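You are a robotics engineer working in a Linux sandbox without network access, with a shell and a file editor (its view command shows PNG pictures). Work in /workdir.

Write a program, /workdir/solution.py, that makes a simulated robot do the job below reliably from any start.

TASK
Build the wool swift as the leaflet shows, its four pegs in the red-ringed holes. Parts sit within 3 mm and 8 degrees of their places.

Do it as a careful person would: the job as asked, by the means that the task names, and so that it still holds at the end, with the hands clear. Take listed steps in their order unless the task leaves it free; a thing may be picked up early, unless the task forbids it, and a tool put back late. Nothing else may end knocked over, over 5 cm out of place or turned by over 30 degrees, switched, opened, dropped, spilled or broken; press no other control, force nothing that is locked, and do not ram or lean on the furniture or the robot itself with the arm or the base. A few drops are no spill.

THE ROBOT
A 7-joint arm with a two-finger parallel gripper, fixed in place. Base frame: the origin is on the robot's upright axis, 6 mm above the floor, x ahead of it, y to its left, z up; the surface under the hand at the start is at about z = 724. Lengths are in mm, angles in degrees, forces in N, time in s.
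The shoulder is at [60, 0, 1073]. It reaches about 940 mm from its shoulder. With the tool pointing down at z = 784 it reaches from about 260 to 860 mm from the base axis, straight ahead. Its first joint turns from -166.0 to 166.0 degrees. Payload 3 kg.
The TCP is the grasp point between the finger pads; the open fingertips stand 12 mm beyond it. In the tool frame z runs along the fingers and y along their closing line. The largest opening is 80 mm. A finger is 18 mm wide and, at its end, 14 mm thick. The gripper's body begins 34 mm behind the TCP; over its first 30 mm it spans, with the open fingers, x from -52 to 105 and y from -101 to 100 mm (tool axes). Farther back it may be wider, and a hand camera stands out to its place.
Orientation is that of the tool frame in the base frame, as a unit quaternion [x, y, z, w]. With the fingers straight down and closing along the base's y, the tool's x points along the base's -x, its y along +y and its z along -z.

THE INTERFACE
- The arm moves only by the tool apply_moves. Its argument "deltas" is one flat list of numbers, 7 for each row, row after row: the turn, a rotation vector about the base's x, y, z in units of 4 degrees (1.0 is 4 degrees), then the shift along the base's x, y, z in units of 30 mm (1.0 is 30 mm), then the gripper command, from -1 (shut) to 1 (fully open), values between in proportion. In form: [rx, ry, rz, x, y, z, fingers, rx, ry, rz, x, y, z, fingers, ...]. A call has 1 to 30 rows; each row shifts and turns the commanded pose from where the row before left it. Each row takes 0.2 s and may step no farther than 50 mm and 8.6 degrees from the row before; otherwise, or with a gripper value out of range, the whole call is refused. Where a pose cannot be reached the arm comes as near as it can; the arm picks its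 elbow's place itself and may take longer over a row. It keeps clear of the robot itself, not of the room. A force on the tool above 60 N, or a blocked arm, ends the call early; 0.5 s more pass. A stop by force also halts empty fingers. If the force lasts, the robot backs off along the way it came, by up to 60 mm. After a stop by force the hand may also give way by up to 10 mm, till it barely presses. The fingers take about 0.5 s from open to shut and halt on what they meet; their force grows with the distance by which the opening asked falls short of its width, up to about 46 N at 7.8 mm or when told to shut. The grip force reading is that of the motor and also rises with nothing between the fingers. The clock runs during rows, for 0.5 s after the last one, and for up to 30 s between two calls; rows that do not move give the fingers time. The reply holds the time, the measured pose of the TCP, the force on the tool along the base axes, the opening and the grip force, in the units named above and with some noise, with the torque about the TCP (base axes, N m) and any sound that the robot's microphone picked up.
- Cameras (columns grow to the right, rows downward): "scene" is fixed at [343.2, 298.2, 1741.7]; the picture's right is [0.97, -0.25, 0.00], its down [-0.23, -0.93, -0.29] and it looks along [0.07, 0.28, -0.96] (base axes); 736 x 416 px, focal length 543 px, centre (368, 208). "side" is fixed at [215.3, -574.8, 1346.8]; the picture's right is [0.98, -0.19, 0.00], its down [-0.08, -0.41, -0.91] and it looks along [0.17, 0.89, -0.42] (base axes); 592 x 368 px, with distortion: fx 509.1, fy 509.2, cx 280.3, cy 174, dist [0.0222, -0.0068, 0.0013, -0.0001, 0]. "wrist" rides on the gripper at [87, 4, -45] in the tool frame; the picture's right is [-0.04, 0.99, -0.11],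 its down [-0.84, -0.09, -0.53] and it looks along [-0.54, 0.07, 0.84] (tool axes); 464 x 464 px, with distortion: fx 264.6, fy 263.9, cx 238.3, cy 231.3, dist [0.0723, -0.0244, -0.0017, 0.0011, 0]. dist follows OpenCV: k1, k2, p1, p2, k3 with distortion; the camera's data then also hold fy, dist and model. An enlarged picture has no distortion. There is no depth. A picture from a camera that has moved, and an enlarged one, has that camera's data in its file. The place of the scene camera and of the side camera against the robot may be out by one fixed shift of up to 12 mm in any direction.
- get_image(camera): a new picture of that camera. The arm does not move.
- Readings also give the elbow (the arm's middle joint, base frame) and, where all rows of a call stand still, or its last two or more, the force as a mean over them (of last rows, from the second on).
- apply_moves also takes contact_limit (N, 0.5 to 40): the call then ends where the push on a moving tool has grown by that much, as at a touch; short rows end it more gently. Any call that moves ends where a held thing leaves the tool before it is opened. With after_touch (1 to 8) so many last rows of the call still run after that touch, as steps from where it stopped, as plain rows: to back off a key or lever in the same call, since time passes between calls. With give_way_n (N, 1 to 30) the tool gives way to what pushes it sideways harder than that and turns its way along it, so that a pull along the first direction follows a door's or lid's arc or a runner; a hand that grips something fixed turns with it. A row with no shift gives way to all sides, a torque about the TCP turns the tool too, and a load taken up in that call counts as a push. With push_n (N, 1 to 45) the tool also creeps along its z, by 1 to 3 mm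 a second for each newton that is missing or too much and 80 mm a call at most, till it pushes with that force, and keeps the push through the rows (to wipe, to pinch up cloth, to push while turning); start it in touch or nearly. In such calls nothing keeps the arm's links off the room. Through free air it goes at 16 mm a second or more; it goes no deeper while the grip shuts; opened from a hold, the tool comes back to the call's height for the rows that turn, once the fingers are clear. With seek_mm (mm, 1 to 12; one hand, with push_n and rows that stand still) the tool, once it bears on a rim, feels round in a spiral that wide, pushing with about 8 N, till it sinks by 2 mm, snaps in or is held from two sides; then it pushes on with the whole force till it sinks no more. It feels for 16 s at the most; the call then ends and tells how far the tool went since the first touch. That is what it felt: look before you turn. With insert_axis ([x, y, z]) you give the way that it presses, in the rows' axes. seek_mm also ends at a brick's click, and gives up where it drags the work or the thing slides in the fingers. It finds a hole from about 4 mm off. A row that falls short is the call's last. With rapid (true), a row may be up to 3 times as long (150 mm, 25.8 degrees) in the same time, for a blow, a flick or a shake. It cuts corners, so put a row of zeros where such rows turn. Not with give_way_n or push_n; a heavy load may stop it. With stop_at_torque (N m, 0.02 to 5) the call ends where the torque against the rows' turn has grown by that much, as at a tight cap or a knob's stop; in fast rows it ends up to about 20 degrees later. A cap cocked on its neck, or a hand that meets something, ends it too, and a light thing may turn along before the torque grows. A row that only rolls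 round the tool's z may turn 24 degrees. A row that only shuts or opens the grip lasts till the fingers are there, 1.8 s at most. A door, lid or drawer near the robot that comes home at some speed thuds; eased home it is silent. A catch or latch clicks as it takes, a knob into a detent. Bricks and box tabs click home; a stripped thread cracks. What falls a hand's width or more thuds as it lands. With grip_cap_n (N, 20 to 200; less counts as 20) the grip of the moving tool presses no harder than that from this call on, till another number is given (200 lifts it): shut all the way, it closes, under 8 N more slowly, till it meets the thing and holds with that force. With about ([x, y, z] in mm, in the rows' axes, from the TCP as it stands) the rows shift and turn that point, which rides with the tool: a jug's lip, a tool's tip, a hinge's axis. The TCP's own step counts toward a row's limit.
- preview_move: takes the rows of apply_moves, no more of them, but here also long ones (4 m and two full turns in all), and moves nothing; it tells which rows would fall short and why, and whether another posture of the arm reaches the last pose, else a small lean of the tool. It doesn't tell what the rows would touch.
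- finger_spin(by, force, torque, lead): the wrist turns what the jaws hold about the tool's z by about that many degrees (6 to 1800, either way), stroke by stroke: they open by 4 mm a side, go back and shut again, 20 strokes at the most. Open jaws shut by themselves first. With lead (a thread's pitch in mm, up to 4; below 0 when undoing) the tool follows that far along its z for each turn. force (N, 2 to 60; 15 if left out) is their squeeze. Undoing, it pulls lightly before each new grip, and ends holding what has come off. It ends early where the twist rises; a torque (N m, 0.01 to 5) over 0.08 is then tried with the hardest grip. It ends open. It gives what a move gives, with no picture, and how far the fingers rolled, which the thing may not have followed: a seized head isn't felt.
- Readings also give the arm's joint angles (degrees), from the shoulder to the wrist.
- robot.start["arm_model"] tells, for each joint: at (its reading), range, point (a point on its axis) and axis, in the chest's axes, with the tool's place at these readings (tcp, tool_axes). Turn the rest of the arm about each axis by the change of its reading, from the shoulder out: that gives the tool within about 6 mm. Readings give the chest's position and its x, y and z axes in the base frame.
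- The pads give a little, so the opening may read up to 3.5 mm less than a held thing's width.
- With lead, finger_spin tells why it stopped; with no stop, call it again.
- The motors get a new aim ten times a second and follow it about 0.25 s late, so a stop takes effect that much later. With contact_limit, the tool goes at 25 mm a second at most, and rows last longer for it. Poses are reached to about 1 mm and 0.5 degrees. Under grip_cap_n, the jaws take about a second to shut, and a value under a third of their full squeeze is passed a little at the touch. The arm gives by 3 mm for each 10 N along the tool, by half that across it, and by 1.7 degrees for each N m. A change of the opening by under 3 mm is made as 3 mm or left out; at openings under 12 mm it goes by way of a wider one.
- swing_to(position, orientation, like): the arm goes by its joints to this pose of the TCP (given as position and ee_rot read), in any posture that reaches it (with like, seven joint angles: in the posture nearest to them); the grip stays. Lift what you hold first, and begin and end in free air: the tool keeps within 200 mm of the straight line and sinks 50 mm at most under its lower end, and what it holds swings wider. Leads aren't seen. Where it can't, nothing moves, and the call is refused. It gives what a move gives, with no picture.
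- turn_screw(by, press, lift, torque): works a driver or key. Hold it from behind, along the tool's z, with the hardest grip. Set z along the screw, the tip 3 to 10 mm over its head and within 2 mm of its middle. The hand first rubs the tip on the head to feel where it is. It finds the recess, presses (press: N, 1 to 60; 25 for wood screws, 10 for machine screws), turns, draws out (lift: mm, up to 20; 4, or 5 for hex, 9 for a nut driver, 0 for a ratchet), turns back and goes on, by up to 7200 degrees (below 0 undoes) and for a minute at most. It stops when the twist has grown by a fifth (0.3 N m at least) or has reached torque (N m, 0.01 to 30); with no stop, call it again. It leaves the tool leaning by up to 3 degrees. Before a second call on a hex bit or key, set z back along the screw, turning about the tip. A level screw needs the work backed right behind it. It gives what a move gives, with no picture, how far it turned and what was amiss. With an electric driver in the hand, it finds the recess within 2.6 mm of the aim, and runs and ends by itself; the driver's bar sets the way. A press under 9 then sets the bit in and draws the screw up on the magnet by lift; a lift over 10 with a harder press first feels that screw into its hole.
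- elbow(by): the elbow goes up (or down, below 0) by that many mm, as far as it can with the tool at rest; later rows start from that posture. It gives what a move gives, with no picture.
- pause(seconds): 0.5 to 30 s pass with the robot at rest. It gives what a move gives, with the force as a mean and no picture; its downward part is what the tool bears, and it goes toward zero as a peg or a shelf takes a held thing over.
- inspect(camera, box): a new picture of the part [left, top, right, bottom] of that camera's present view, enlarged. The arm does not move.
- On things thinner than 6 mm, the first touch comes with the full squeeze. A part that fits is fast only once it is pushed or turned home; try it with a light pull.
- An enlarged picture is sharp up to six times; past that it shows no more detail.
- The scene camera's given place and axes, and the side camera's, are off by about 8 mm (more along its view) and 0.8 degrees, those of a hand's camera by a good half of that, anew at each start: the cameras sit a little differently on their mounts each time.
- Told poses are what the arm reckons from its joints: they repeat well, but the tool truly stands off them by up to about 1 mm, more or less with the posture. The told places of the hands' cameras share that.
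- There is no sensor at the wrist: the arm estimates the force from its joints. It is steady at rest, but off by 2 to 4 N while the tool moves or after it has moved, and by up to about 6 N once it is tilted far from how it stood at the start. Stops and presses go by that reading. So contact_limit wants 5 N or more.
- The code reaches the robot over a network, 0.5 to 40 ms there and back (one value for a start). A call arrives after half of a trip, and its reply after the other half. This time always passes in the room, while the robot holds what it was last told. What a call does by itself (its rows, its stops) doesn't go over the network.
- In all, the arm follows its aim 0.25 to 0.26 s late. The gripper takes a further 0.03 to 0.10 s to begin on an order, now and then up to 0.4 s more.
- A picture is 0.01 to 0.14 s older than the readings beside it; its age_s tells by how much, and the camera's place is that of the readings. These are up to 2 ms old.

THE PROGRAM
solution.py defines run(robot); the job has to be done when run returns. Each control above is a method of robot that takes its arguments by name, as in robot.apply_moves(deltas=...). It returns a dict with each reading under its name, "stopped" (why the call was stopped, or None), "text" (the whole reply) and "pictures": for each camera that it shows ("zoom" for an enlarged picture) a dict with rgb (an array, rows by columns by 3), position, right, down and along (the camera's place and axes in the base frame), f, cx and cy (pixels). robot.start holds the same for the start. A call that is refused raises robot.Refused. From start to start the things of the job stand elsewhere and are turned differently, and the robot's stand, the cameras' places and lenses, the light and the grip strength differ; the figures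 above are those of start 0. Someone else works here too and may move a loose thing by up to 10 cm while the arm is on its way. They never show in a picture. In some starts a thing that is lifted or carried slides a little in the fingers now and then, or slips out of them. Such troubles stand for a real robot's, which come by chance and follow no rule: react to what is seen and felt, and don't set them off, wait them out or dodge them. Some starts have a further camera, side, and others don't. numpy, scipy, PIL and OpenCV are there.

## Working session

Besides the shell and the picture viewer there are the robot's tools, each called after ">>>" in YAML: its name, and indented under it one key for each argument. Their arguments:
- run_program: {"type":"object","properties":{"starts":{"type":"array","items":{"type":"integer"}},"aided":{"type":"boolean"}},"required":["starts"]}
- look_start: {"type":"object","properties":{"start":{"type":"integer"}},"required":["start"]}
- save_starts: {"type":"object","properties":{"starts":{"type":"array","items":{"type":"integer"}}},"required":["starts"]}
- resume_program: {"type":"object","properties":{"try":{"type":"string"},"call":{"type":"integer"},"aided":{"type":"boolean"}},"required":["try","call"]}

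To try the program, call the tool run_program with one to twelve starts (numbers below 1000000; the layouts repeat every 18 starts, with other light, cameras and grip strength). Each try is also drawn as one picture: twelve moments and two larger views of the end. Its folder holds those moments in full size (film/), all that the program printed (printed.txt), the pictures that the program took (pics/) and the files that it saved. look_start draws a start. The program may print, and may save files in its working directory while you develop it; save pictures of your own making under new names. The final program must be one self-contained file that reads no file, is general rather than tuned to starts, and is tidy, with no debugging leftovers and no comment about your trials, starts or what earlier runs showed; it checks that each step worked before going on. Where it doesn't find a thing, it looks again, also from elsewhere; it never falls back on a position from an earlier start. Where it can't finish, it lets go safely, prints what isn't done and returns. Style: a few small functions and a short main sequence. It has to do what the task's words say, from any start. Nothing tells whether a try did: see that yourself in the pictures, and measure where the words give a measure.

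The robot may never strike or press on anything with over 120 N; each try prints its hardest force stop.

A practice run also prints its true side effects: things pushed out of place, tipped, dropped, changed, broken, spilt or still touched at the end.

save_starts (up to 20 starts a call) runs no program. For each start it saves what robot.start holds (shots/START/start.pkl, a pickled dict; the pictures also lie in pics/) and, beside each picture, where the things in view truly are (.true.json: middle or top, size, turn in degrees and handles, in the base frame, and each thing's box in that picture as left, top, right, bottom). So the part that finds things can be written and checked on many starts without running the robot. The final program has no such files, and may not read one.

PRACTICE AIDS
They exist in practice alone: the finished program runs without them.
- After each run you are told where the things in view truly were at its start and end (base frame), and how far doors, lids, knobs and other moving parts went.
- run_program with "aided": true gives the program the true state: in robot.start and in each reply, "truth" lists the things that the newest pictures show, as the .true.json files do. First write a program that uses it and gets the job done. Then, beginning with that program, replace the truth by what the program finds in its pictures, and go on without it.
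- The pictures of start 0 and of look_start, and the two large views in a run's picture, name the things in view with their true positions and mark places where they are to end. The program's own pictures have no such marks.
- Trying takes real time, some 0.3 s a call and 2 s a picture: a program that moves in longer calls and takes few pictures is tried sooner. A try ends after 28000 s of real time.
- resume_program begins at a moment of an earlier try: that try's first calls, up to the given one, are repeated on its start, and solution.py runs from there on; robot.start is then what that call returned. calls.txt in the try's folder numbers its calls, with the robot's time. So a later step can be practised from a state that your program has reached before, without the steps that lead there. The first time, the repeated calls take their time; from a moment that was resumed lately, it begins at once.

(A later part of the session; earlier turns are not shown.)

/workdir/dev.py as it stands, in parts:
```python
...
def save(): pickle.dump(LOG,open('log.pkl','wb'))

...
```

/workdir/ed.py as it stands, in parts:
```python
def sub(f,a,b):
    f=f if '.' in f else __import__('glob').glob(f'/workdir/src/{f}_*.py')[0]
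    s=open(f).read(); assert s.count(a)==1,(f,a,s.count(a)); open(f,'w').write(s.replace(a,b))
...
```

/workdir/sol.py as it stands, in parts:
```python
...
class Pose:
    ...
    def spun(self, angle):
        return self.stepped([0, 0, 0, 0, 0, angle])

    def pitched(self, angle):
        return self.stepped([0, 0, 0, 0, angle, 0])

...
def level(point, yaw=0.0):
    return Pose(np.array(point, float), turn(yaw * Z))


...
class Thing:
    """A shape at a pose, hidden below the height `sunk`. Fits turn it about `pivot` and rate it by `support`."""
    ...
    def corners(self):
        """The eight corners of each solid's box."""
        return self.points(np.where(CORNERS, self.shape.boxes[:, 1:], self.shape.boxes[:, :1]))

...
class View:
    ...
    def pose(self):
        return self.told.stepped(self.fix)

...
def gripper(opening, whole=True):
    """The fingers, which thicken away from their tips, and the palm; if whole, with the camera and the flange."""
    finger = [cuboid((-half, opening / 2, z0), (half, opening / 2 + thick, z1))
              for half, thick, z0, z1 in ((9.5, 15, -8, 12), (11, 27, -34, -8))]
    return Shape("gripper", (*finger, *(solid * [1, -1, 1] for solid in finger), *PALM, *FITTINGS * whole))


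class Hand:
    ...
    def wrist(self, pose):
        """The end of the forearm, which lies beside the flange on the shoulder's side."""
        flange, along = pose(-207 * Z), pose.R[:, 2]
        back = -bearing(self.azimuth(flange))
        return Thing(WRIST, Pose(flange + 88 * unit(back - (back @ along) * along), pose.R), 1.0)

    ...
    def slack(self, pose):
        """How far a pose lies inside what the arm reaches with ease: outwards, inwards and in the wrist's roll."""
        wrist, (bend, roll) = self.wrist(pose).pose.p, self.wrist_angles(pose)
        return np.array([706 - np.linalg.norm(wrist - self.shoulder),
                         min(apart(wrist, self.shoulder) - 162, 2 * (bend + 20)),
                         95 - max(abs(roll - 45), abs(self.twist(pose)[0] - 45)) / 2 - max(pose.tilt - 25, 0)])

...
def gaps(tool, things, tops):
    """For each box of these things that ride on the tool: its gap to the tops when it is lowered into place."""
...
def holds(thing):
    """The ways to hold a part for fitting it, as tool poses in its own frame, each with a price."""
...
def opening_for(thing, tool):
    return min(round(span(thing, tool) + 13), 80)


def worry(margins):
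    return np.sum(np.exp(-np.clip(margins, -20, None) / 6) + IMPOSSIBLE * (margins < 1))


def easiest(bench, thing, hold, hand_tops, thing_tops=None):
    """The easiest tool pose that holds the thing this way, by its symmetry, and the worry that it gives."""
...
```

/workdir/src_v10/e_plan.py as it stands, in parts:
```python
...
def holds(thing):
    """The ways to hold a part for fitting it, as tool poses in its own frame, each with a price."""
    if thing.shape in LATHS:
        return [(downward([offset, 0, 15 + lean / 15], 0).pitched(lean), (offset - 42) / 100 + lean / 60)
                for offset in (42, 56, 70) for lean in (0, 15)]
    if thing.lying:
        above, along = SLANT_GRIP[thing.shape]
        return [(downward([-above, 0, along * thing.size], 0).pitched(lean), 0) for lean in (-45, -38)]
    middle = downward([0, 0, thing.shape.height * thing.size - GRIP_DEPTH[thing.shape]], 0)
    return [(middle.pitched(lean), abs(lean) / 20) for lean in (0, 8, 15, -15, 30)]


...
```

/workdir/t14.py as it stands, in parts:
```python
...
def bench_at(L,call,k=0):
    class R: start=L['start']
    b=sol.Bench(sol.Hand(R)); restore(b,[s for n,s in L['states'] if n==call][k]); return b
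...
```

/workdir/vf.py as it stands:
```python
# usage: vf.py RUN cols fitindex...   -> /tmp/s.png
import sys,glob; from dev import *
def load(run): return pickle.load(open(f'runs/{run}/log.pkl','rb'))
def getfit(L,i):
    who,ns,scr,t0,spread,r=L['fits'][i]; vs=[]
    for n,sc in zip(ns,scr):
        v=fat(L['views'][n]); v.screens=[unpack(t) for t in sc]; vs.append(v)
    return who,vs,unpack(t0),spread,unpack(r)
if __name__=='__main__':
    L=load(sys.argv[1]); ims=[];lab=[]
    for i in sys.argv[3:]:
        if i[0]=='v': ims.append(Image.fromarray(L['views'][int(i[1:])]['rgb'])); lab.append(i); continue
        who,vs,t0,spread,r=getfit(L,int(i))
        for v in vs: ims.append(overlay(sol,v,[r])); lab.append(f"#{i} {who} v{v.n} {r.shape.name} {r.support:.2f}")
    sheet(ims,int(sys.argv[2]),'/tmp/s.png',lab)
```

View /workdir/runs/060_start509/film.png

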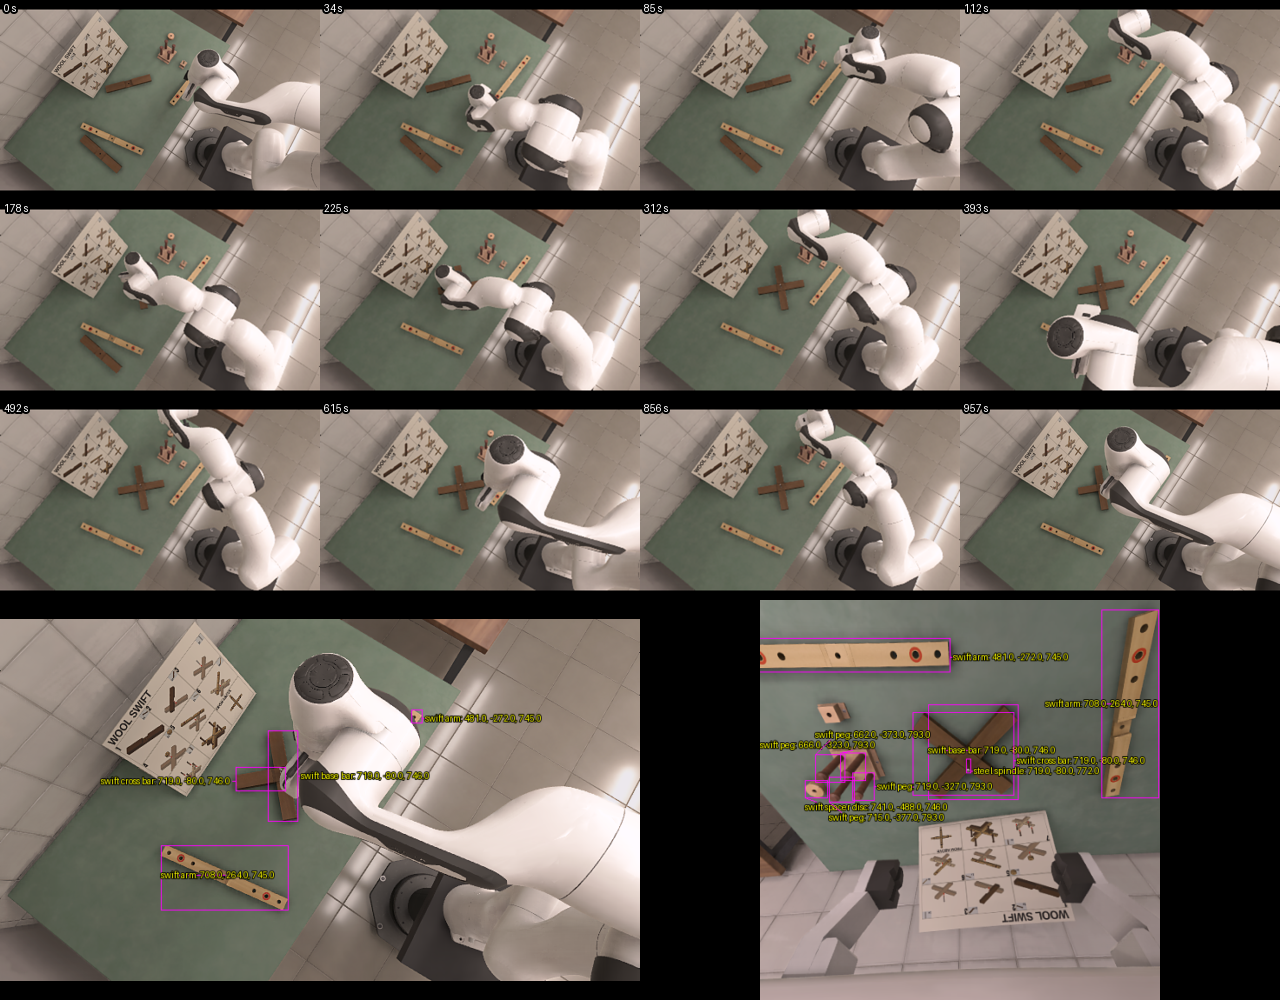

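```bash
cd /workdir && cat t14.py | head -20; cat > t45.py <<'E'
from t14 import *
L=load('060_start509'); b=bench_at(L,171,-1); h=b.hand
print(h.shoulder, L['start']['arm_model']['range'])
d=sol.Thing(sol.DISC,sol.level([741.15,-488.11,736.39]),b.size)
tops=b.tops()
for hold,price in sol.holds(d)+[(sol.holds(d)[0][0].pitched(-8),0)]:
    rows=[]
    for spin in np.arange(0.,360,15):
        tool=d.pose.spun(spin)@hold; body=sol.Thing(sol.gripper(sol.opening_for(d,tool)),tool,1.)
        m=np.concatenate([h.slack(tool)+5,sol.gaps(tool,[body,h.wrist(tool)],tops),[body.corners()[4:,:,2].min()-b.z]])
        rows.append((sol.worry(m),spin,m.round()))
    print(round(hold.tilt),price)
    for r in sorted(rows,key=lambda r:r[0])[:2]: print('   ',r)
E
python3 t45.py
```

```text
from vf import *
def bench_at(L,call,k=0):
    class R: start=L['start']
    b=sol.Bench(sol.Hand(R)); restore(b,[s for n,s in L['states'] if n==call][k]); return b
def explain(b,thing,goal):
    rest=[t for t in b.loose if t is not thing]; tops=b.tops(rest+b.built)
    for hold,price in sol.holds(thing,goal):
        for nm,t in (('take',thing),('fit ',goal)):
            c,tool=sol.easiest(b,t,hold,tops,None if t is thing else b.tops(rest))
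            print(nm,hold.p.round(),round(hold.tilt),round(c,1),b.hand.slack(tool).round(),sol.gaps(tool,[sol.Thing(sol.gripper(sol.opening_for(t)),tool,1.),b.hand.wrist(tool)],tops).round())
if __name__=='__main__':
    L=load(sys.argv[1]); n=next(n for n,s in L['states'] if len(s['loose'])==10); b=bench_at(L,n)
    for t in b.loose: print(desc(t))
    t=next(t for t in b.loose if t.shape is sol.CROSS_BAR); site=next(t.pose for t in b.loose if t.shape is sol.BASE_BAR)
    explain(b,t,sol.swift_at(site,b.size)[1])
[  60.     0.1 1072.8] [[-164.0, 164.0], [-99.0, 99.0], [-164.0, 164.0], [6.0, 174.0], [-164.0, 164.0], [-33.0, 179.0], [-209.0, 119.0]]
0 0.0
    (np.float64(128.04453342467653), np.float64(90.0), array([-47., 185.,  60.,  40.,  40.,  40.,  40.,  40.,  40.,  40.,  40.,  40.,  40.,  53.]))
    (np.float64(128.04547553050267), np.float64(105.0), array([-47., 185.,  52.,  40.,  40.,  40.,  40.,  40.,  40.,  40.,  37.,  40.,  40.,  53.]))
8 0.4
    (np.float64(128.04658094015008), np.float64(105.0), array([-27., 170.,  52.,  40.,  40.,  40.,  40.,  40.,  37.,  40.,  40.,  36.,  40.,  50.]))
    (np.float64(128.0495350439704), np.float64(90.0), array([-32., 174.,  60.,  40.,  40.,  40.,  40.,  40.,  34.,  40.,  40.,  33.,  40.,  50.]))
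15 0.75
    (np.float64(101.78791592216524), np.float64(135.0), array([ -2., 135.,  37.,  40.,  40.,  40.,  40.,  29.,  25.,  40.,  40.,   8.,  30.,  46.]))
    (np.float64(102.24797294058813), np.float64(150.0), array([ -2., 134.,  29.,  40.,  40.,  40.,  40.,  11.,  31.,  40.,  40.,   2.,  38.,  46.]))
15 0.75
    (np.float64(102.43693705725846), np.float64(330.0), array([ -2., 134.,  80.,  40.,  40.,  40.,  40.,  11.,  40.,  31.,  10.,   2.,  38.,  24.]))
    (np.float64(122.30574892426546), np.float64(15.0), array([-18., 163.,  93.,  40.,  31.,  40.,  40.,   2.,  40.,  40.,  40.,  14.,  40.,  24.]))
30 1.5
    (np.float64(103.38351185531215), np.float64(195.0), array([  1., 122.,   8.,  40.,  40.,  40.,  31.,   2.,  40.,  40.,  40.,  -3.,  40.,  34.]))
    (np.float64(107.04220653866841), np.float64(120.0), array([ 23.,  86.,  40.,  40.,  40.,  40.,  40.,  16.,   1.,  40.,  40., -10.,   2.,  34.]))
8 0
    (np.float64(128.0481074560908), np.float64(90.0), array([-63., 196.,  58.,  40.,  40.,  40.,  40.,  40.,  40.,  40.,  34.,  40.,  40.,  38.]))
    (np.float64(128.04970014341083), np.float64(75.0), array([-57., 192.,  65.,  40.,  40.,  40.,  40.,  39.,  40.,  40.,  32.,  40.,  40.,  38.]))
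```

```bash
cd /workdir; cat > t46.py <<'E'
from t14 import *
L=load('060_start509'); b=bench_at(L,171,-1); h=b.hand
tops=b.tops()
for y in range(-410,-600,-20):
    row=[]
    for x in range(640,860,20):
        d=sol.Thing(sol.DISC,sol.level([x,y,736.39]),b.size); m=sol.holds(d)[0][0]
        ok=[l for l in (0,8,15,-15,30,20,25,40,50) if sol.easiest(b,d,m.pitched(l),tops)[0]<100]
        row.append(f'{ok[0]:4d}' if ok else '   .')
    print(y,''.join(row))
E
python3 t46.py
```

```text
-410    .   .   .   .   .   .   .   .   .   .   .
-430    0 -15 -15   .   .   .   .   .   .   .   .
-450    0   0   0   0   .   .  15   .   .   .   .
-470    0   0   0   8   8  15   .   .   .   .   .
-490    0   0   8   8  15  20  25   .   .   .   .
-510    0   0   8  15  15  30   .   .   .   .   .
-530    0   8  15  15  30  30   .   .   .   .   .
-550  -15 -15 -15  30  30   .   .   .   .   .   .
-570  -15 -15  40  40  40   .   .   .   .   .   .
-590    .   .   .  50   .   .   .   .   .   .   .
```

```bash
cd /workdir && grep -n 'for lean in (0, 8' src/e_plan.py; python3 - <<'E'
from ed import *
sub('e','for lean in (0, 8, 15, -15, 30)]','for lean in (0, 8, 15, -15, 20, 25, 30, 40)]')
E
./build.sh; ./res.sh 060_start509 171 6
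```

```text
35:    return [(middle.pitched(lean), abs(lean) / 20) for lean in (0, 8, 15, -15, 30)]
```

>>> resume_program:
  try: "060_start509"
  call: 171

```text
start 509: the program ran to its end; ended at 644 s after 272 calls; force stops 0; side effects: none; picture: runs/061_start509/film.png
truly, at the start (base frame, mm): swift base bar middle [799.0, -63.0, 746.0], turned 46.0 degrees; swift cross bar middle [717.0, 365.0, 746.0], turned 171.0 degrees; steel spindle middle [568.0, -340.0, 773.0], turned -95.0 degrees; swift spacer disc middle [729.0, -471.0, 746.0], turned -41.0 degrees; swift arm middle [708.0, 264.0, 745.0], turned 7.0 degrees; swift arm middle [481.0, -272.0, 745.0], turned 82.0 degrees; swift peg middle [666.0, -323.0, 793.0], turned -95.0 degrees; swift peg middle [662.0, -373.0, 793.0], turned -95.0 degrees; swift peg middle [719.0, -327.0, 793.0], turned -95.0 degrees; swift peg middle [715.0, -377.0, 793.0], turned -95.0 degrees
truly, at the end (base frame, mm): swift base bar middle [719.0, -80.0, 746.0], turned -50.0 degrees; swift cross bar middle [719.0, -80.0, 746.0], turned 40.0 degrees; steel spindle middle [720.0, -81.0, 772.0], turned -69.0 degrees; swift spacer disc middle [720.0, -80.0, 765.0], turned -133.0 degrees; swift arm middle [721.0, -81.0, 783.0], turned -50.0 degrees; swift arm middle [720.0, -81.0, 783.0], turned -140.0 degrees; swift peg middle [823.0, 7.0, 829.0], turned -54.0 degrees; swift peg middle [617.0, -168.0, 829.0], turned -159.0 degrees; swift peg middle [809.0, -184.0, 829.0], turned -84.0 degrees; swift peg middle [633.0, 22.0, 829.0], turned -115.0 degrees
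built 10 misfit 1.0 off [0.9] | 237:lower arm slipped
```

```bash
cd /workdir && ./build.sh && cp sol.py solution.py && cp sol.py safe_3.py && rm -rf src_v10 && cp -r src src_v10; awk 'length>120' solution.py; wc -l solution.py; grep -nE 'open\(|pickle|import (os|sys)|print\(|truth|#' solution.py; sed -n 1,55p src/c_find.py
```

```text
1719 solution.py
29:# ---------------------------------------------------------------- geometry
112:# ---------------------------------------------------------------- the parts
234:# ---------------------------------------------------------------- pictures
284:# ---------------------------------------------------------------- fitting shapes to edges
451:# ---------------------------------------------------------------- the hand
635:# ---------------------------------------------------------------- finding things from above
734:# ---------------------------------------------------------------- the bench
856:# ---------------------------------------------------------------- taking stock
1128:# ---------------------------------------------------------------- planning
1320:# ---------------------------------------------------------------- taking parts
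1446:# ---------------------------------------------------------------- fitting parts
1626:# ---------------------------------------------------------------- the job
1637:        print(f"Setback: {setback}")
1719:    print("Not fitted: " + ", ".join(undone) if undone else "The wool swift is built.")


# ---------------------------------------------------------------- finding things from above

TABLE_TONE, WOOD_TONE = -0.10, -0.23


def grid(centre, half, cell, z):
    """Level points round a centre, rows along y and columns along x."""
    marks = np.arange(-half, half + cell / 2, cell)
    x, y = np.meshgrid(centre[0] + marks, centre[1] + marks)
    return np.dstack([x, y, np.full_like(x, z)])


def greenness(views, points):
    """The greenest that each point looks in any view, against the table's own tone; NaN where it is unseen."""
    tone = np.percentile([view.green[::8, ::8] for view in views], 85)
    best = np.full(points.shape[:2], np.nan)
    for view in views:
        best = np.fmax(best, np.where(view.sees(points), sample(view.green, view.project(points)[0]) - tone, np.nan))
    return best


def patches(mask, least):
    """The connected patches of a mask that have at least so many cells, the largest first."""
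    labels = ndimage.label(mask)[0]
    areas = np.bincount(labels.ravel())
    return [labels == label for label in np.argsort(-areas) if label and areas[label] >= least]


def filled_hull(mask):
    hull = np.zeros(mask.shape, np.uint8)
    if mask.any():
        cv2.fillConvexPoly(hull, cv2.convexHull(np.argwhere(mask)[:, ::-1].astype(np.int32)), 1)
    return hull > 0


def beside(things, points, margin):
    """Which points lie more than a margin outside the footprints of all these things."""
    clear = np.ones(points.shape[:-1], bool)
    for thing in things:
        axes = bearing(np.arange(0.0, 360, 45) + heading(thing.pose.R[:, 1])).T
        clear &= (points @ axes > (thing.points() @ axes).max(0) + margin).any(-1)
    return clear


def strip_template(length, width, yaw, cell, penalty):
    """Rewards a filled strip and penalises anything close beside it or beyond its ends."""
    local = np.abs(level([0, 0, 0], yaw).inv()(grid([0, 0], cell * int(length / 2 / cell + 10), cell, 0)))
    along, across = (local[..., 0] - length / 2) / cell, (local[..., 1] - width / 2) / cell
    inside = (along < 0) & (across < 0)
    flanks = (along < 0) & (across > 2) & (across < 4.5)
    beyond = (along > 3.5) & (along < 7.5) & (across < 0)
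    return (inside / inside.sum() - penalty * (flanks / flanks.sum() + 0.5 * beyond / beyond.sum())).astype(np.float32)
```

>>> run_program:
  starts: [602,603,604,605,606,607,608,609,610,611,612,613]

```text
start 602: the program ran to its end; ended at 527 s after 373 calls; force stops 0; side effects: none; picture: runs/062_start602/film.png
truly, at the start (base frame, mm): 
truly, at the end (base frame, mm): swift base bar middle [307.0, 494.0, 744.0], turned -26.0 degrees; swift cross bar middle [306.0, 494.0, 744.0], turned -116.0 degrees; steel spindle middle [307.0, 494.0, 770.0], turned -16.0 degrees; swift spacer disc middle [307.0, 494.0, 763.0], turned 52.0 degrees; swift arm middle [307.0, 493.0, 782.0], turned -27.0 degrees; swift arm middle [307.0, 494.0, 782.0], turned -117.0 degrees; swift peg middle [430.0, 431.0, 829.0], turned -5.0 degrees; swift peg middle [183.0, 556.0, 829.0], turned 16.0 degrees; swift peg middle [370.0, 617.0, 829.0], turned -24.0 degrees; swift peg middle [245.0, 370.0, 829.0], turned -98.0 degrees
Setback: not found: base bar
The wool swift is built.

start 603: the program ran to its end; ended at 947 s after 570 calls; force stops 0; side effects: none; picture: runs/062_start603/film.png
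truly, at the start (base frame, mm): 
truly, at the end (base frame, mm): swift base bar middle [640.0, -20.0, 744.0], turned -50.0 degrees; swift cross bar middle [640.0, -19.0, 744.0], turned -140.0 degrees; steel spindle middle [640.0, -19.0, 771.0], turned -61.0 degrees; swift spacer disc middle [639.0, -19.0, 764.0], turned 25.0 degrees; swift arm middle [640.0, -19.0, 783.0], turned -50.0 degrees; swift arm middle [640.0, -20.0, 783.0], turned -140.0 degrees; swift peg middle [744.0, 69.0, 829.0], turned -128.0 degrees; swift peg middle [535.0, -108.0, 829.0], turned -160.0 degrees; swift peg middle [728.0, -124.0, 829.0], turned -86.0 degrees; swift peg middle [551.0, 85.0, 829.0], turned -111.0 degrees; wool swift leaflet middle [928.0, 9.0, 877.0], turned -92.0 degrees
Setback: the arm did not get to [530.  82. 750.] (stopped in row 7: the force on the tool changed by as much as was asked; the commanded pose now lies on the row's line, as far along as the tool got)
Setback: the base bar slipped out of the fingers
Setback: the base bar slipped out of the fingers
Setback: the peg slipped out of the fingers
The wool swift is built.

start 604: the program ran to its end; ended at 515 s after 344 calls; force stops 0; side effects: none; picture: runs/062_start604/film.png
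truly, at the start (base frame, mm): 
truly, at the end (base frame, mm): swift base bar middle [279.0, 601.0, 744.0], turned -81.0 degrees; swift cross bar middle [279.0, 600.0, 744.0], turned 9.0 degrees; steel spindle middle [279.0, 601.0, 772.0], turned 2.0 degrees; swift spacer disc middle [279.0, 601.0, 765.0], turned -150.0 degrees; swift arm middle [279.0, 601.0, 784.0], turned -81.0 degrees; swift arm middle [279.0, 601.0, 784.0], turned -171.0 degrees; swift peg middle [256.0, 741.0, 832.0], turned 60.0 degrees; swift peg middle [301.0, 461.0, 832.0], turned -16.0 degrees; swift peg middle [419.0, 624.0, 832.0], turned -16.0 degrees; swift peg middle [138.0, 579.0, 832.0], turned -76.0 degrees; wool swift leaflet middle [523.0, 790.0, 867.0], turned -42.0 degrees
The wool swift is built.

start 605: the program ran to its end; ended at 692 s after 453 calls; force stops 0; side effects: none; picture: runs/062_start605/film.png
truly, at the start (base frame, mm): 
truly, at the end (base frame, mm): swift base bar middle [319.0, 600.0, 737.0], turned -150.0 degrees; swift cross bar middle [319.0, 600.0, 737.0], turned -60.0 degrees; steel spindle middle [318.0, 600.0, 765.0], turned 5.0 degrees; swift spacer disc middle [319.0, 600.0, 757.0], turned -61.0 degrees; swift arm middle [318.0, 600.0, 777.0], turned 30.0 degrees; swift arm middle [318.0, 600.0, 777.0], turned -60.0 degrees; swift peg middle [390.0, 475.0, 825.0], turned 4.0 degrees; swift peg middle [247.0, 724.0, 825.0], turned -78.0 degrees; swift peg middle [442.0, 672.0, 826.0], turned 41.0 degrees; swift peg middle [193.0, 529.0, 826.0], turned 4.0 degrees
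Setback: the spacer disc slipped out of the fingers
Setback: the spacer disc slipped out of the fingers
The wool swift is built.

start 606: the program ran to its end; ended at 695 s after 447 calls; force stops 0; side effects: none; picture: runs/062_start606/film.png
truly, at the start (base frame, mm): 
truly, at the end (base frame, mm): swift base bar middle [380.0, 498.0, 742.0], turned 27.0 degrees; swift cross bar middle [380.0, 497.0, 742.0], turned 117.0 degrees; steel spindle middle [381.0, 497.0, 767.0], turned -16.0 degrees; swift spacer disc middle [381.0, 498.0, 760.0], turned -118.0 degrees; swift arm middle [381.0, 497.0, 778.0], turned 27.0 degrees; swift arm middle [381.0, 497.0, 778.0], turned -63.0 degrees; swift peg middle [265.0, 437.0, 823.0], turned 38.0 degrees; swift peg middle [322.0, 613.0, 823.0], turned 28.0 degrees; swift peg middle [497.0, 557.0, 822.0], turned -32.0 degrees; swift peg middle [441.0, 381.0, 822.0], turned -29.0 degrees; wool swift leaflet middle [635.0, 754.0, 857.0], turned -50.0 degrees
Setback: the spacer disc is not where it was
Setback: the spacer disc slipped out of the fingers
Setback: the spacer disc slipped out of the fingers
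The wool swift is built.

start 607: the program ran to its end; ended at 566 s after 381 calls; force stops 0; side effects: none; picture: runs/062_start607/film.png
truly, at the start (base frame, mm): 
truly, at the end (base frame, mm): swift base bar middle [399.0, 560.0, 741.0], turned 180.0 degrees; swift cross bar middle [400.0, 560.0, 741.0], turned -90.0 degrees; steel spindle middle [400.0, 560.0, 770.0], turned -19.0 degrees; swift spacer disc middle [399.0, 560.0, 762.0], turned 84.0 degrees; swift arm middle [400.0, 561.0, 783.0], turned -1.0 degrees; swift arm middle [400.0, 561.0, 783.0], turned -91.0 degrees; swift peg middle [398.0, 413.0, 833.0], turned -20.0 degrees; swift peg middle [401.0, 709.0, 833.0], turned -79.0 degrees; swift peg middle [252.0, 562.0, 833.0], turned -5.0 degrees; swift peg middle [547.0, 559.0, 833.0], turned -65.0 degrees
Setback: the spacer disc is not where it was
The wool swift is built.

start 608: the program ran to its end; ended at 584 s after 397 calls; force stops 0; side effects: none; picture: runs/062_start608/film.png
truly, at the start (base frame, mm): 
truly, at the end (base frame, mm): swift base bar middle [120.0, 580.0, 749.0], turned 50.0 degrees; swift cross bar middle [120.0, 580.0, 749.0], turned -40.0 degrees; steel spindle middle [120.0, 580.0, 777.0], turned 9.0 degrees; swift spacer disc middle [120.0, 581.0, 770.0], turned -154.0 degrees; swift arm middle [120.0, 580.0, 789.0], turned -130.0 degrees; swift arm middle [120.0, 580.0, 789.0], turned -40.0 degrees; swift peg middle [228.0, 488.0, 837.0], turned 8.0 degrees; swift peg middle [12.0, 671.0, 837.0], turned -59.0 degrees; swift peg middle [211.0, 688.0, 837.0], turned 58.0 degrees; swift peg middle [29.0, 472.0, 837.0], turned 23.0 degrees
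Setback: the base bar does not lie in the fingers as it should
The wool swift is built.

start 609: the program ran to its end; ended at 497 s after 362 calls; force stops 0; side effects: none; picture: runs/062_start609/film.png
truly, at the start (base frame, mm): 
truly, at the end (base frame, mm): swift base bar middle [261.0, 599.0, 734.0], turned -140.0 degrees; swift cross bar middle [261.0, 599.0, 734.0], turned -50.0 degrees; steel spindle middle [261.0, 599.0, 761.0], turned 4.0 degrees; swift spacer disc middle [260.0, 599.0, 754.0], turned 42.0 degrees; swift arm middle [261.0, 599.0, 772.0], turned -140.0 degrees; swift arm middle [261.0, 599.0, 772.0], turned -50.0 degrees; swift peg middle [349.0, 495.0, 818.0], turned -16.0 degrees; swift peg middle [175.0, 703.0, 818.0], turned -45.0 degrees; swift peg middle [366.0, 686.0, 818.0], turned -42.0 degrees; swift peg middle [157.0, 512.0, 818.0], turned 21.0 degrees; wool swift leaflet middle [439.0, 843.0, 855.0], turned -35.0 degrees
The wool swift is built.

start 610: the program ran to its end; ended at 558 s after 378 calls; force stops 0; side effects: none; picture: runs/062_start610/film.png
truly, at the start (base frame, mm): 
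truly, at the end (base frame, mm): swift base bar middle [500.0, 480.0, 748.0], turned 10.0 degrees; swift cross bar middle [500.0, 480.0, 748.0], turned -80.0 degrees; steel spindle middle [500.0, 481.0, 776.0], turned -26.0 degrees; swift spacer disc middle [500.0, 481.0, 768.0], turned 93.0 degrees; swift arm middle [500.0, 481.0, 788.0], turned -170.0 degrees; swift arm middle [500.0, 481.0, 788.0], turned -80.0 degrees; swift peg middle [641.0, 505.0, 836.0], turned -82.0 degrees; swift peg middle [359.0, 456.0, 836.0], turned -8.0 degrees; swift peg middle [475.0, 622.0, 836.0], turned 68.0 degrees; swift peg middle [525.0, 340.0, 836.0], turned -37.0 degrees; wool swift leaflet middle [749.0, 704.0, 861.0], turned -56.0 degrees
Setback: the arm did not get to [567. 524. 753.] (stopped in row 7: the force on the tool changed by as much as was asked; the commanded pose now lies on the row's line, as far along as the tool got)
The wool swift is built.

start 611: the program ran to its end; ended at 559 s after 381 calls; force stops 0; side effects: none; picture: runs/062_start611/film.png
truly, at the start (base frame, mm): 
truly, at the end (base frame, mm): swift base bar middle [504.0, 309.0, 746.0], turned 107.0 degrees; swift cross bar middle [504.0, 309.0, 746.0], turned -163.0 degrees; steel spindle middle [504.0, 309.0, 775.0], turned 5.0 degrees; swift spacer disc middle [504.0, 310.0, 767.0], turned 152.0 degrees; swift arm middle [504.0, 310.0, 787.0], turned 107.0 degrees; swift arm middle [504.0, 310.0, 787.0], turned 17.0 degrees; swift peg middle [363.0, 268.0, 837.0], turned 47.0 degrees; swift peg middle [647.0, 353.0, 837.0], turned -16.0 degrees; swift peg middle [547.0, 168.0, 837.0], turned -46.0 degrees; swift peg middle [462.0, 452.0, 837.0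], turned -77.0 degrees; wool swift leaflet middle [696.0, 575.0, 864.0], turned -40.0 degrees
Setback: the spacer disc is not where it was
The wool swift is built.

start 612: the program ran to its end; ended at 464 s after 327 calls; force stops 0; side effects: none; picture: runs/062_start612/film.png
truly, at the start (base frame, mm): swift base bar middle [377.0, 530.0, 734.0], turned 121.0 degrees; swift cross bar middle [354.0, 364.0, 734.0], turned 135.0 degrees; steel spindle middle [632.0, 272.0, 762.0], turned -40.0 degrees; swift spacer disc middle [553.0, 229.0, 734.0], turned -149.0 degrees; swift arm middle [284.0, 745.0, 733.0], turned 49.0 degrees; swift arm middle [187.0, 817.0, 733.0], turned 56.0 degrees; swift peg middle [662.0, 369.0, 782.0], turned -44.0 degrees; swift peg middle [699.0, 334.0, 782.0], turned -44.0 degrees; swift peg middle [700.0, 408.0, 782.0], turned -44.0 degrees; swift peg middle [737.0, 373.0, 782.0], turned -44.0 degrees
truly, at the end (base frame, mm): swift base bar middle [377.0, 530.0, 734.0], turned 121.0 degrees; swift cross bar middle [377.0, 530.0, 734.0], turned 31.0 degrees; steel spindle middle [378.0, 530.0, 761.0], turned -6.0 degrees; swift spacer disc middle [377.0, 530.0, 754.0], turned -117.0 degrees; swift arm middle [378.0, 530.0, 772.0], turned -58.0 degrees; swift arm middle [379.0, 531.0, 772.0], turned -148.0 degrees; swift peg middle [496.0, 604.0, 818.0], turned -3.0 degrees; swift peg middle [262.0, 458.0, 820.0], turned -87.0 degrees; swift peg middle [305.0, 647.0, 819.0], turned 52.0 degrees; swift peg middle [452.0, 413.0, 819.0], turned -24.0 degrees
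The wool swift is built.

start 613: the program ran to its end; ended at 521 s after 364 calls; force stops 0; side effects: none; picture: runs/062_start613/film.png
truly, at the start (base frame, mm): 
truly, at the end (base frame, mm): swift base bar middle [352.0, 508.0, 739.0], turned -52.0 degrees; swift cross bar middle [352.0, 508.0, 739.0], turned -142.0 degrees; steel spindle middle [352.0, 508.0, 766.0], turned -11.0 degrees; swift spacer disc middle [352.0, 508.0, 759.0], turned -48.0 degrees; swift arm middle [352.0, 508.0, 777.0], turned 128.0 degrees; swift arm middle [352.0, 508.0, 777.0], turned -142.0 degrees; swift peg middle [461.0, 591.0, 824.0], turned -13.0 degrees; swift peg middle [242.0, 423.0, 824.0], turned -86.0 degrees; swift peg middle [435.0, 399.0, 824.0], turned -25.0 degrees; swift peg middle [268.0, 618.0, 824.0], turned -40.0 degrees; wool swift leaflet middle [682.0, 645.0, 868.0], turned -48.0 degrees
Setback: the upper arm slipped out of the fingers
The wool swift is built.
```

```bash
cd /workdir && cat > chk.py <<'E'
import numpy as np,sys
def check(name,base,cross,spin,disc,a1,a2,pegs):
    P=np.array(pegs,float); b=np.array(base[:2],float)
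    r=np.mean([np.linalg.norm(p[:2]-P[:,:2].mean(0)) for p in P])
    def err(c,yaw):
        H=[c+r*np.array([np.cos(t),np.sin(t)]) for t in np.radians(yaw+np.arange(0,360,90))]
        return max(min(np.linalg.norm(p[:2]-h) for h in H) for p in P)
    d=P[:,:2]-P[:,:2].mean(0); yaw=np.degrees(np.angle(np.sum((d[:,0]+1j*d[:,1])**4)))/4
    w=lambda a:abs((a+45)%90-45)
    print(name,'stack off base %.1f'%max(np.linalg.norm(np.array(x[:2])-b) for x in(cross,spin,disc,a1,a2)),'peg r %.1f'%r,'peg off arm %.1f'%err((np.array(a1[:2])+a2[:2])/2,yaw),'peg off base %.1f'%err(b,yaw),'dz',np.ptp(P[:,2]),'square',w(base[2]-cross[2]),w(a1[2]-a2[2]),'%.1f'%w(yaw-a1[2]))
if __name__=='__main__':
    check(602,(307,494,-26),(306,494,-116),(307,494),(307,494),(307,493,-27),(307,494,-117),[(430,431,829),(183,556,829),(370,617,829),(245,370,829)])
    check(603,(640,-20,-50),(640,-19,-140),(640,-19),(639,-19),(640,-19,-50),(640,-20,-140),[(744,69,829),(535,-108,829),(728,-124,829),(551,85,829)])
    check(604,(279,601,-81),(279,600,9),(279,601),(279,601),(279,601,-81),(279,601,-171),[(256,741,832),(301,461,832),(419,624,832),(138,579,832)])
    check(605,(319,600,-150),(319,600,-60),(318,600),(319,600),(318,600,30),(318,600,-60),[(390,475,825),(247,724,825),(442,672,826),(193,529,826)])
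    check(606,(380,498,27),(380,497,117),(381,497),(381,498),(381,497,27),(381,497,-63),[(265,437,823),(322,613,823),(497,557,822),(441,381,822)])
    check(607,(399,560,180),(400,560,-90),(400,560),(399,560),(400,561,-1),(400,561,-91),[(398,413,833),(401,709,833),(252,562,833),(547,559,833)])
    check(608,(120,580,50),(120,580,-40),(120,580),(120,581),(120,580,-130),(120,580,-40),[(228,488,837),(12,671,837),(211,688,837),(29,472,837)])
    check(609,(261,599,-140),(261,599,-50),(261,599),(260,599),(261,599,-140),(261,599,-50),[(349,495,818),(175,703,818),(366,686,818),(157,512,818)])
    check(610,(500,480,10),(500,480,-80),(500,481),(500,481),(500,481,-170),(500,481,-80),[(641,505,836),(359,456,836),(475,622,836),(525,340,836)])
    check(611,(504,309,107),(504,309,-163),(504,309),(504,310),(504,310,107),(504,310,17),[(363,268,837),(647,353,837),(547,168,837),(462,452,837)])
    check(612,(377,530,121),(377,530,31),(378,530),(377,530),(378,530,-58),(379,531,-148),[(496,604,818),(262,458,820),(305,647,819),(452,413,819)])
    check(613,(352,508,-52),(352,508,-142),(352,508),(352,508),(352,508,128),(352,508,-142),[(461,591,824),(242,423,824),(435,399,824),(268,618,824)])
E
python3 chk.py; ls runs/062_start612 runs/062_start612/film; python3 - <<'E'
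from PIL import Image,ImageDraw
S=Image.new('RGB',(4*480,3*300))
for i,s in enumerate(range(602,614)):
    im=Image.open(f'/workdir/runs/062_start{s}/film.png').convert('RGB').crop((0,600,640,1000)).resize((480,300)); ImageDraw.Draw(im).text((4,4),str(s),fill='white'); S.paste(im,(i%4*480,i//4*300))
S.save('/tmp/ends.png')
E
```

```text
602 stack off base 1.0 peg r 138.4 peg off arm 0.5 peg off base 0.7 dz 0.0 square 0 0 0.2
603 stack off base 1.4 peg r 136.9 peg off arm 0.5 peg off base 0.7 dz 0.0 square 0 0 0.3
604 stack off base 1.0 peg r 142.0 peg off arm 0.9 peg off base 0.9 dz 0.0 square 0 0 0.1
605 stack off base 1.0 peg r 143.6 peg off arm 0.7 peg off base 1.6 dz 1.0 square 0 0 0.1
606 stack off base 1.4 peg r 130.5 peg off arm 0.8 peg off base 2.0 dz 1.0 square 0 0 0.3
607 stack off base 1.4 peg r 147.8 peg off arm 0.9 peg off base 1.3 dz 0.0 square 0 0 0.4
608 stack off base 1.0 peg r 141.4 peg off arm 0.7 peg off base 0.7 dz 0.0 square 0 0 0.2
609 stack off base 1.0 peg r 135.8 peg off arm 1.0 peg off base 1.0 dz 0.0 square 0 0 0.2
610 stack off base 1.0 peg r 143.2 peg off arm 0.8 peg off base 1.0 dz 0.0 square 0 0 0.0
611 stack off base 1.0 peg r 148.2 peg off arm 1.1 peg off base 1.8 dz 0.0 square 0 0 0.3
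612 stack off base 2.2 peg r 138.0 peg off arm 0.9 peg off base 2.4 dz 2.0 square 0 0 0.0
613 stack off base 0.0 peg r 137.9 peg off arm 1.3 peg off base 1.3 dz 0.0 square 0 0 0.6
runs/062_start612:
calls.txt
film
film.png
pics
printed.txt
solution.py

runs/062_start612/film:
00_0s.png
01_24s.png
02_53s.png
03_74s.png
04_98s.png
05_146s.png
06_189s.png
07_226s.png
08_281s.png
09_331s.png
10_412s.png
11_464s.png
```

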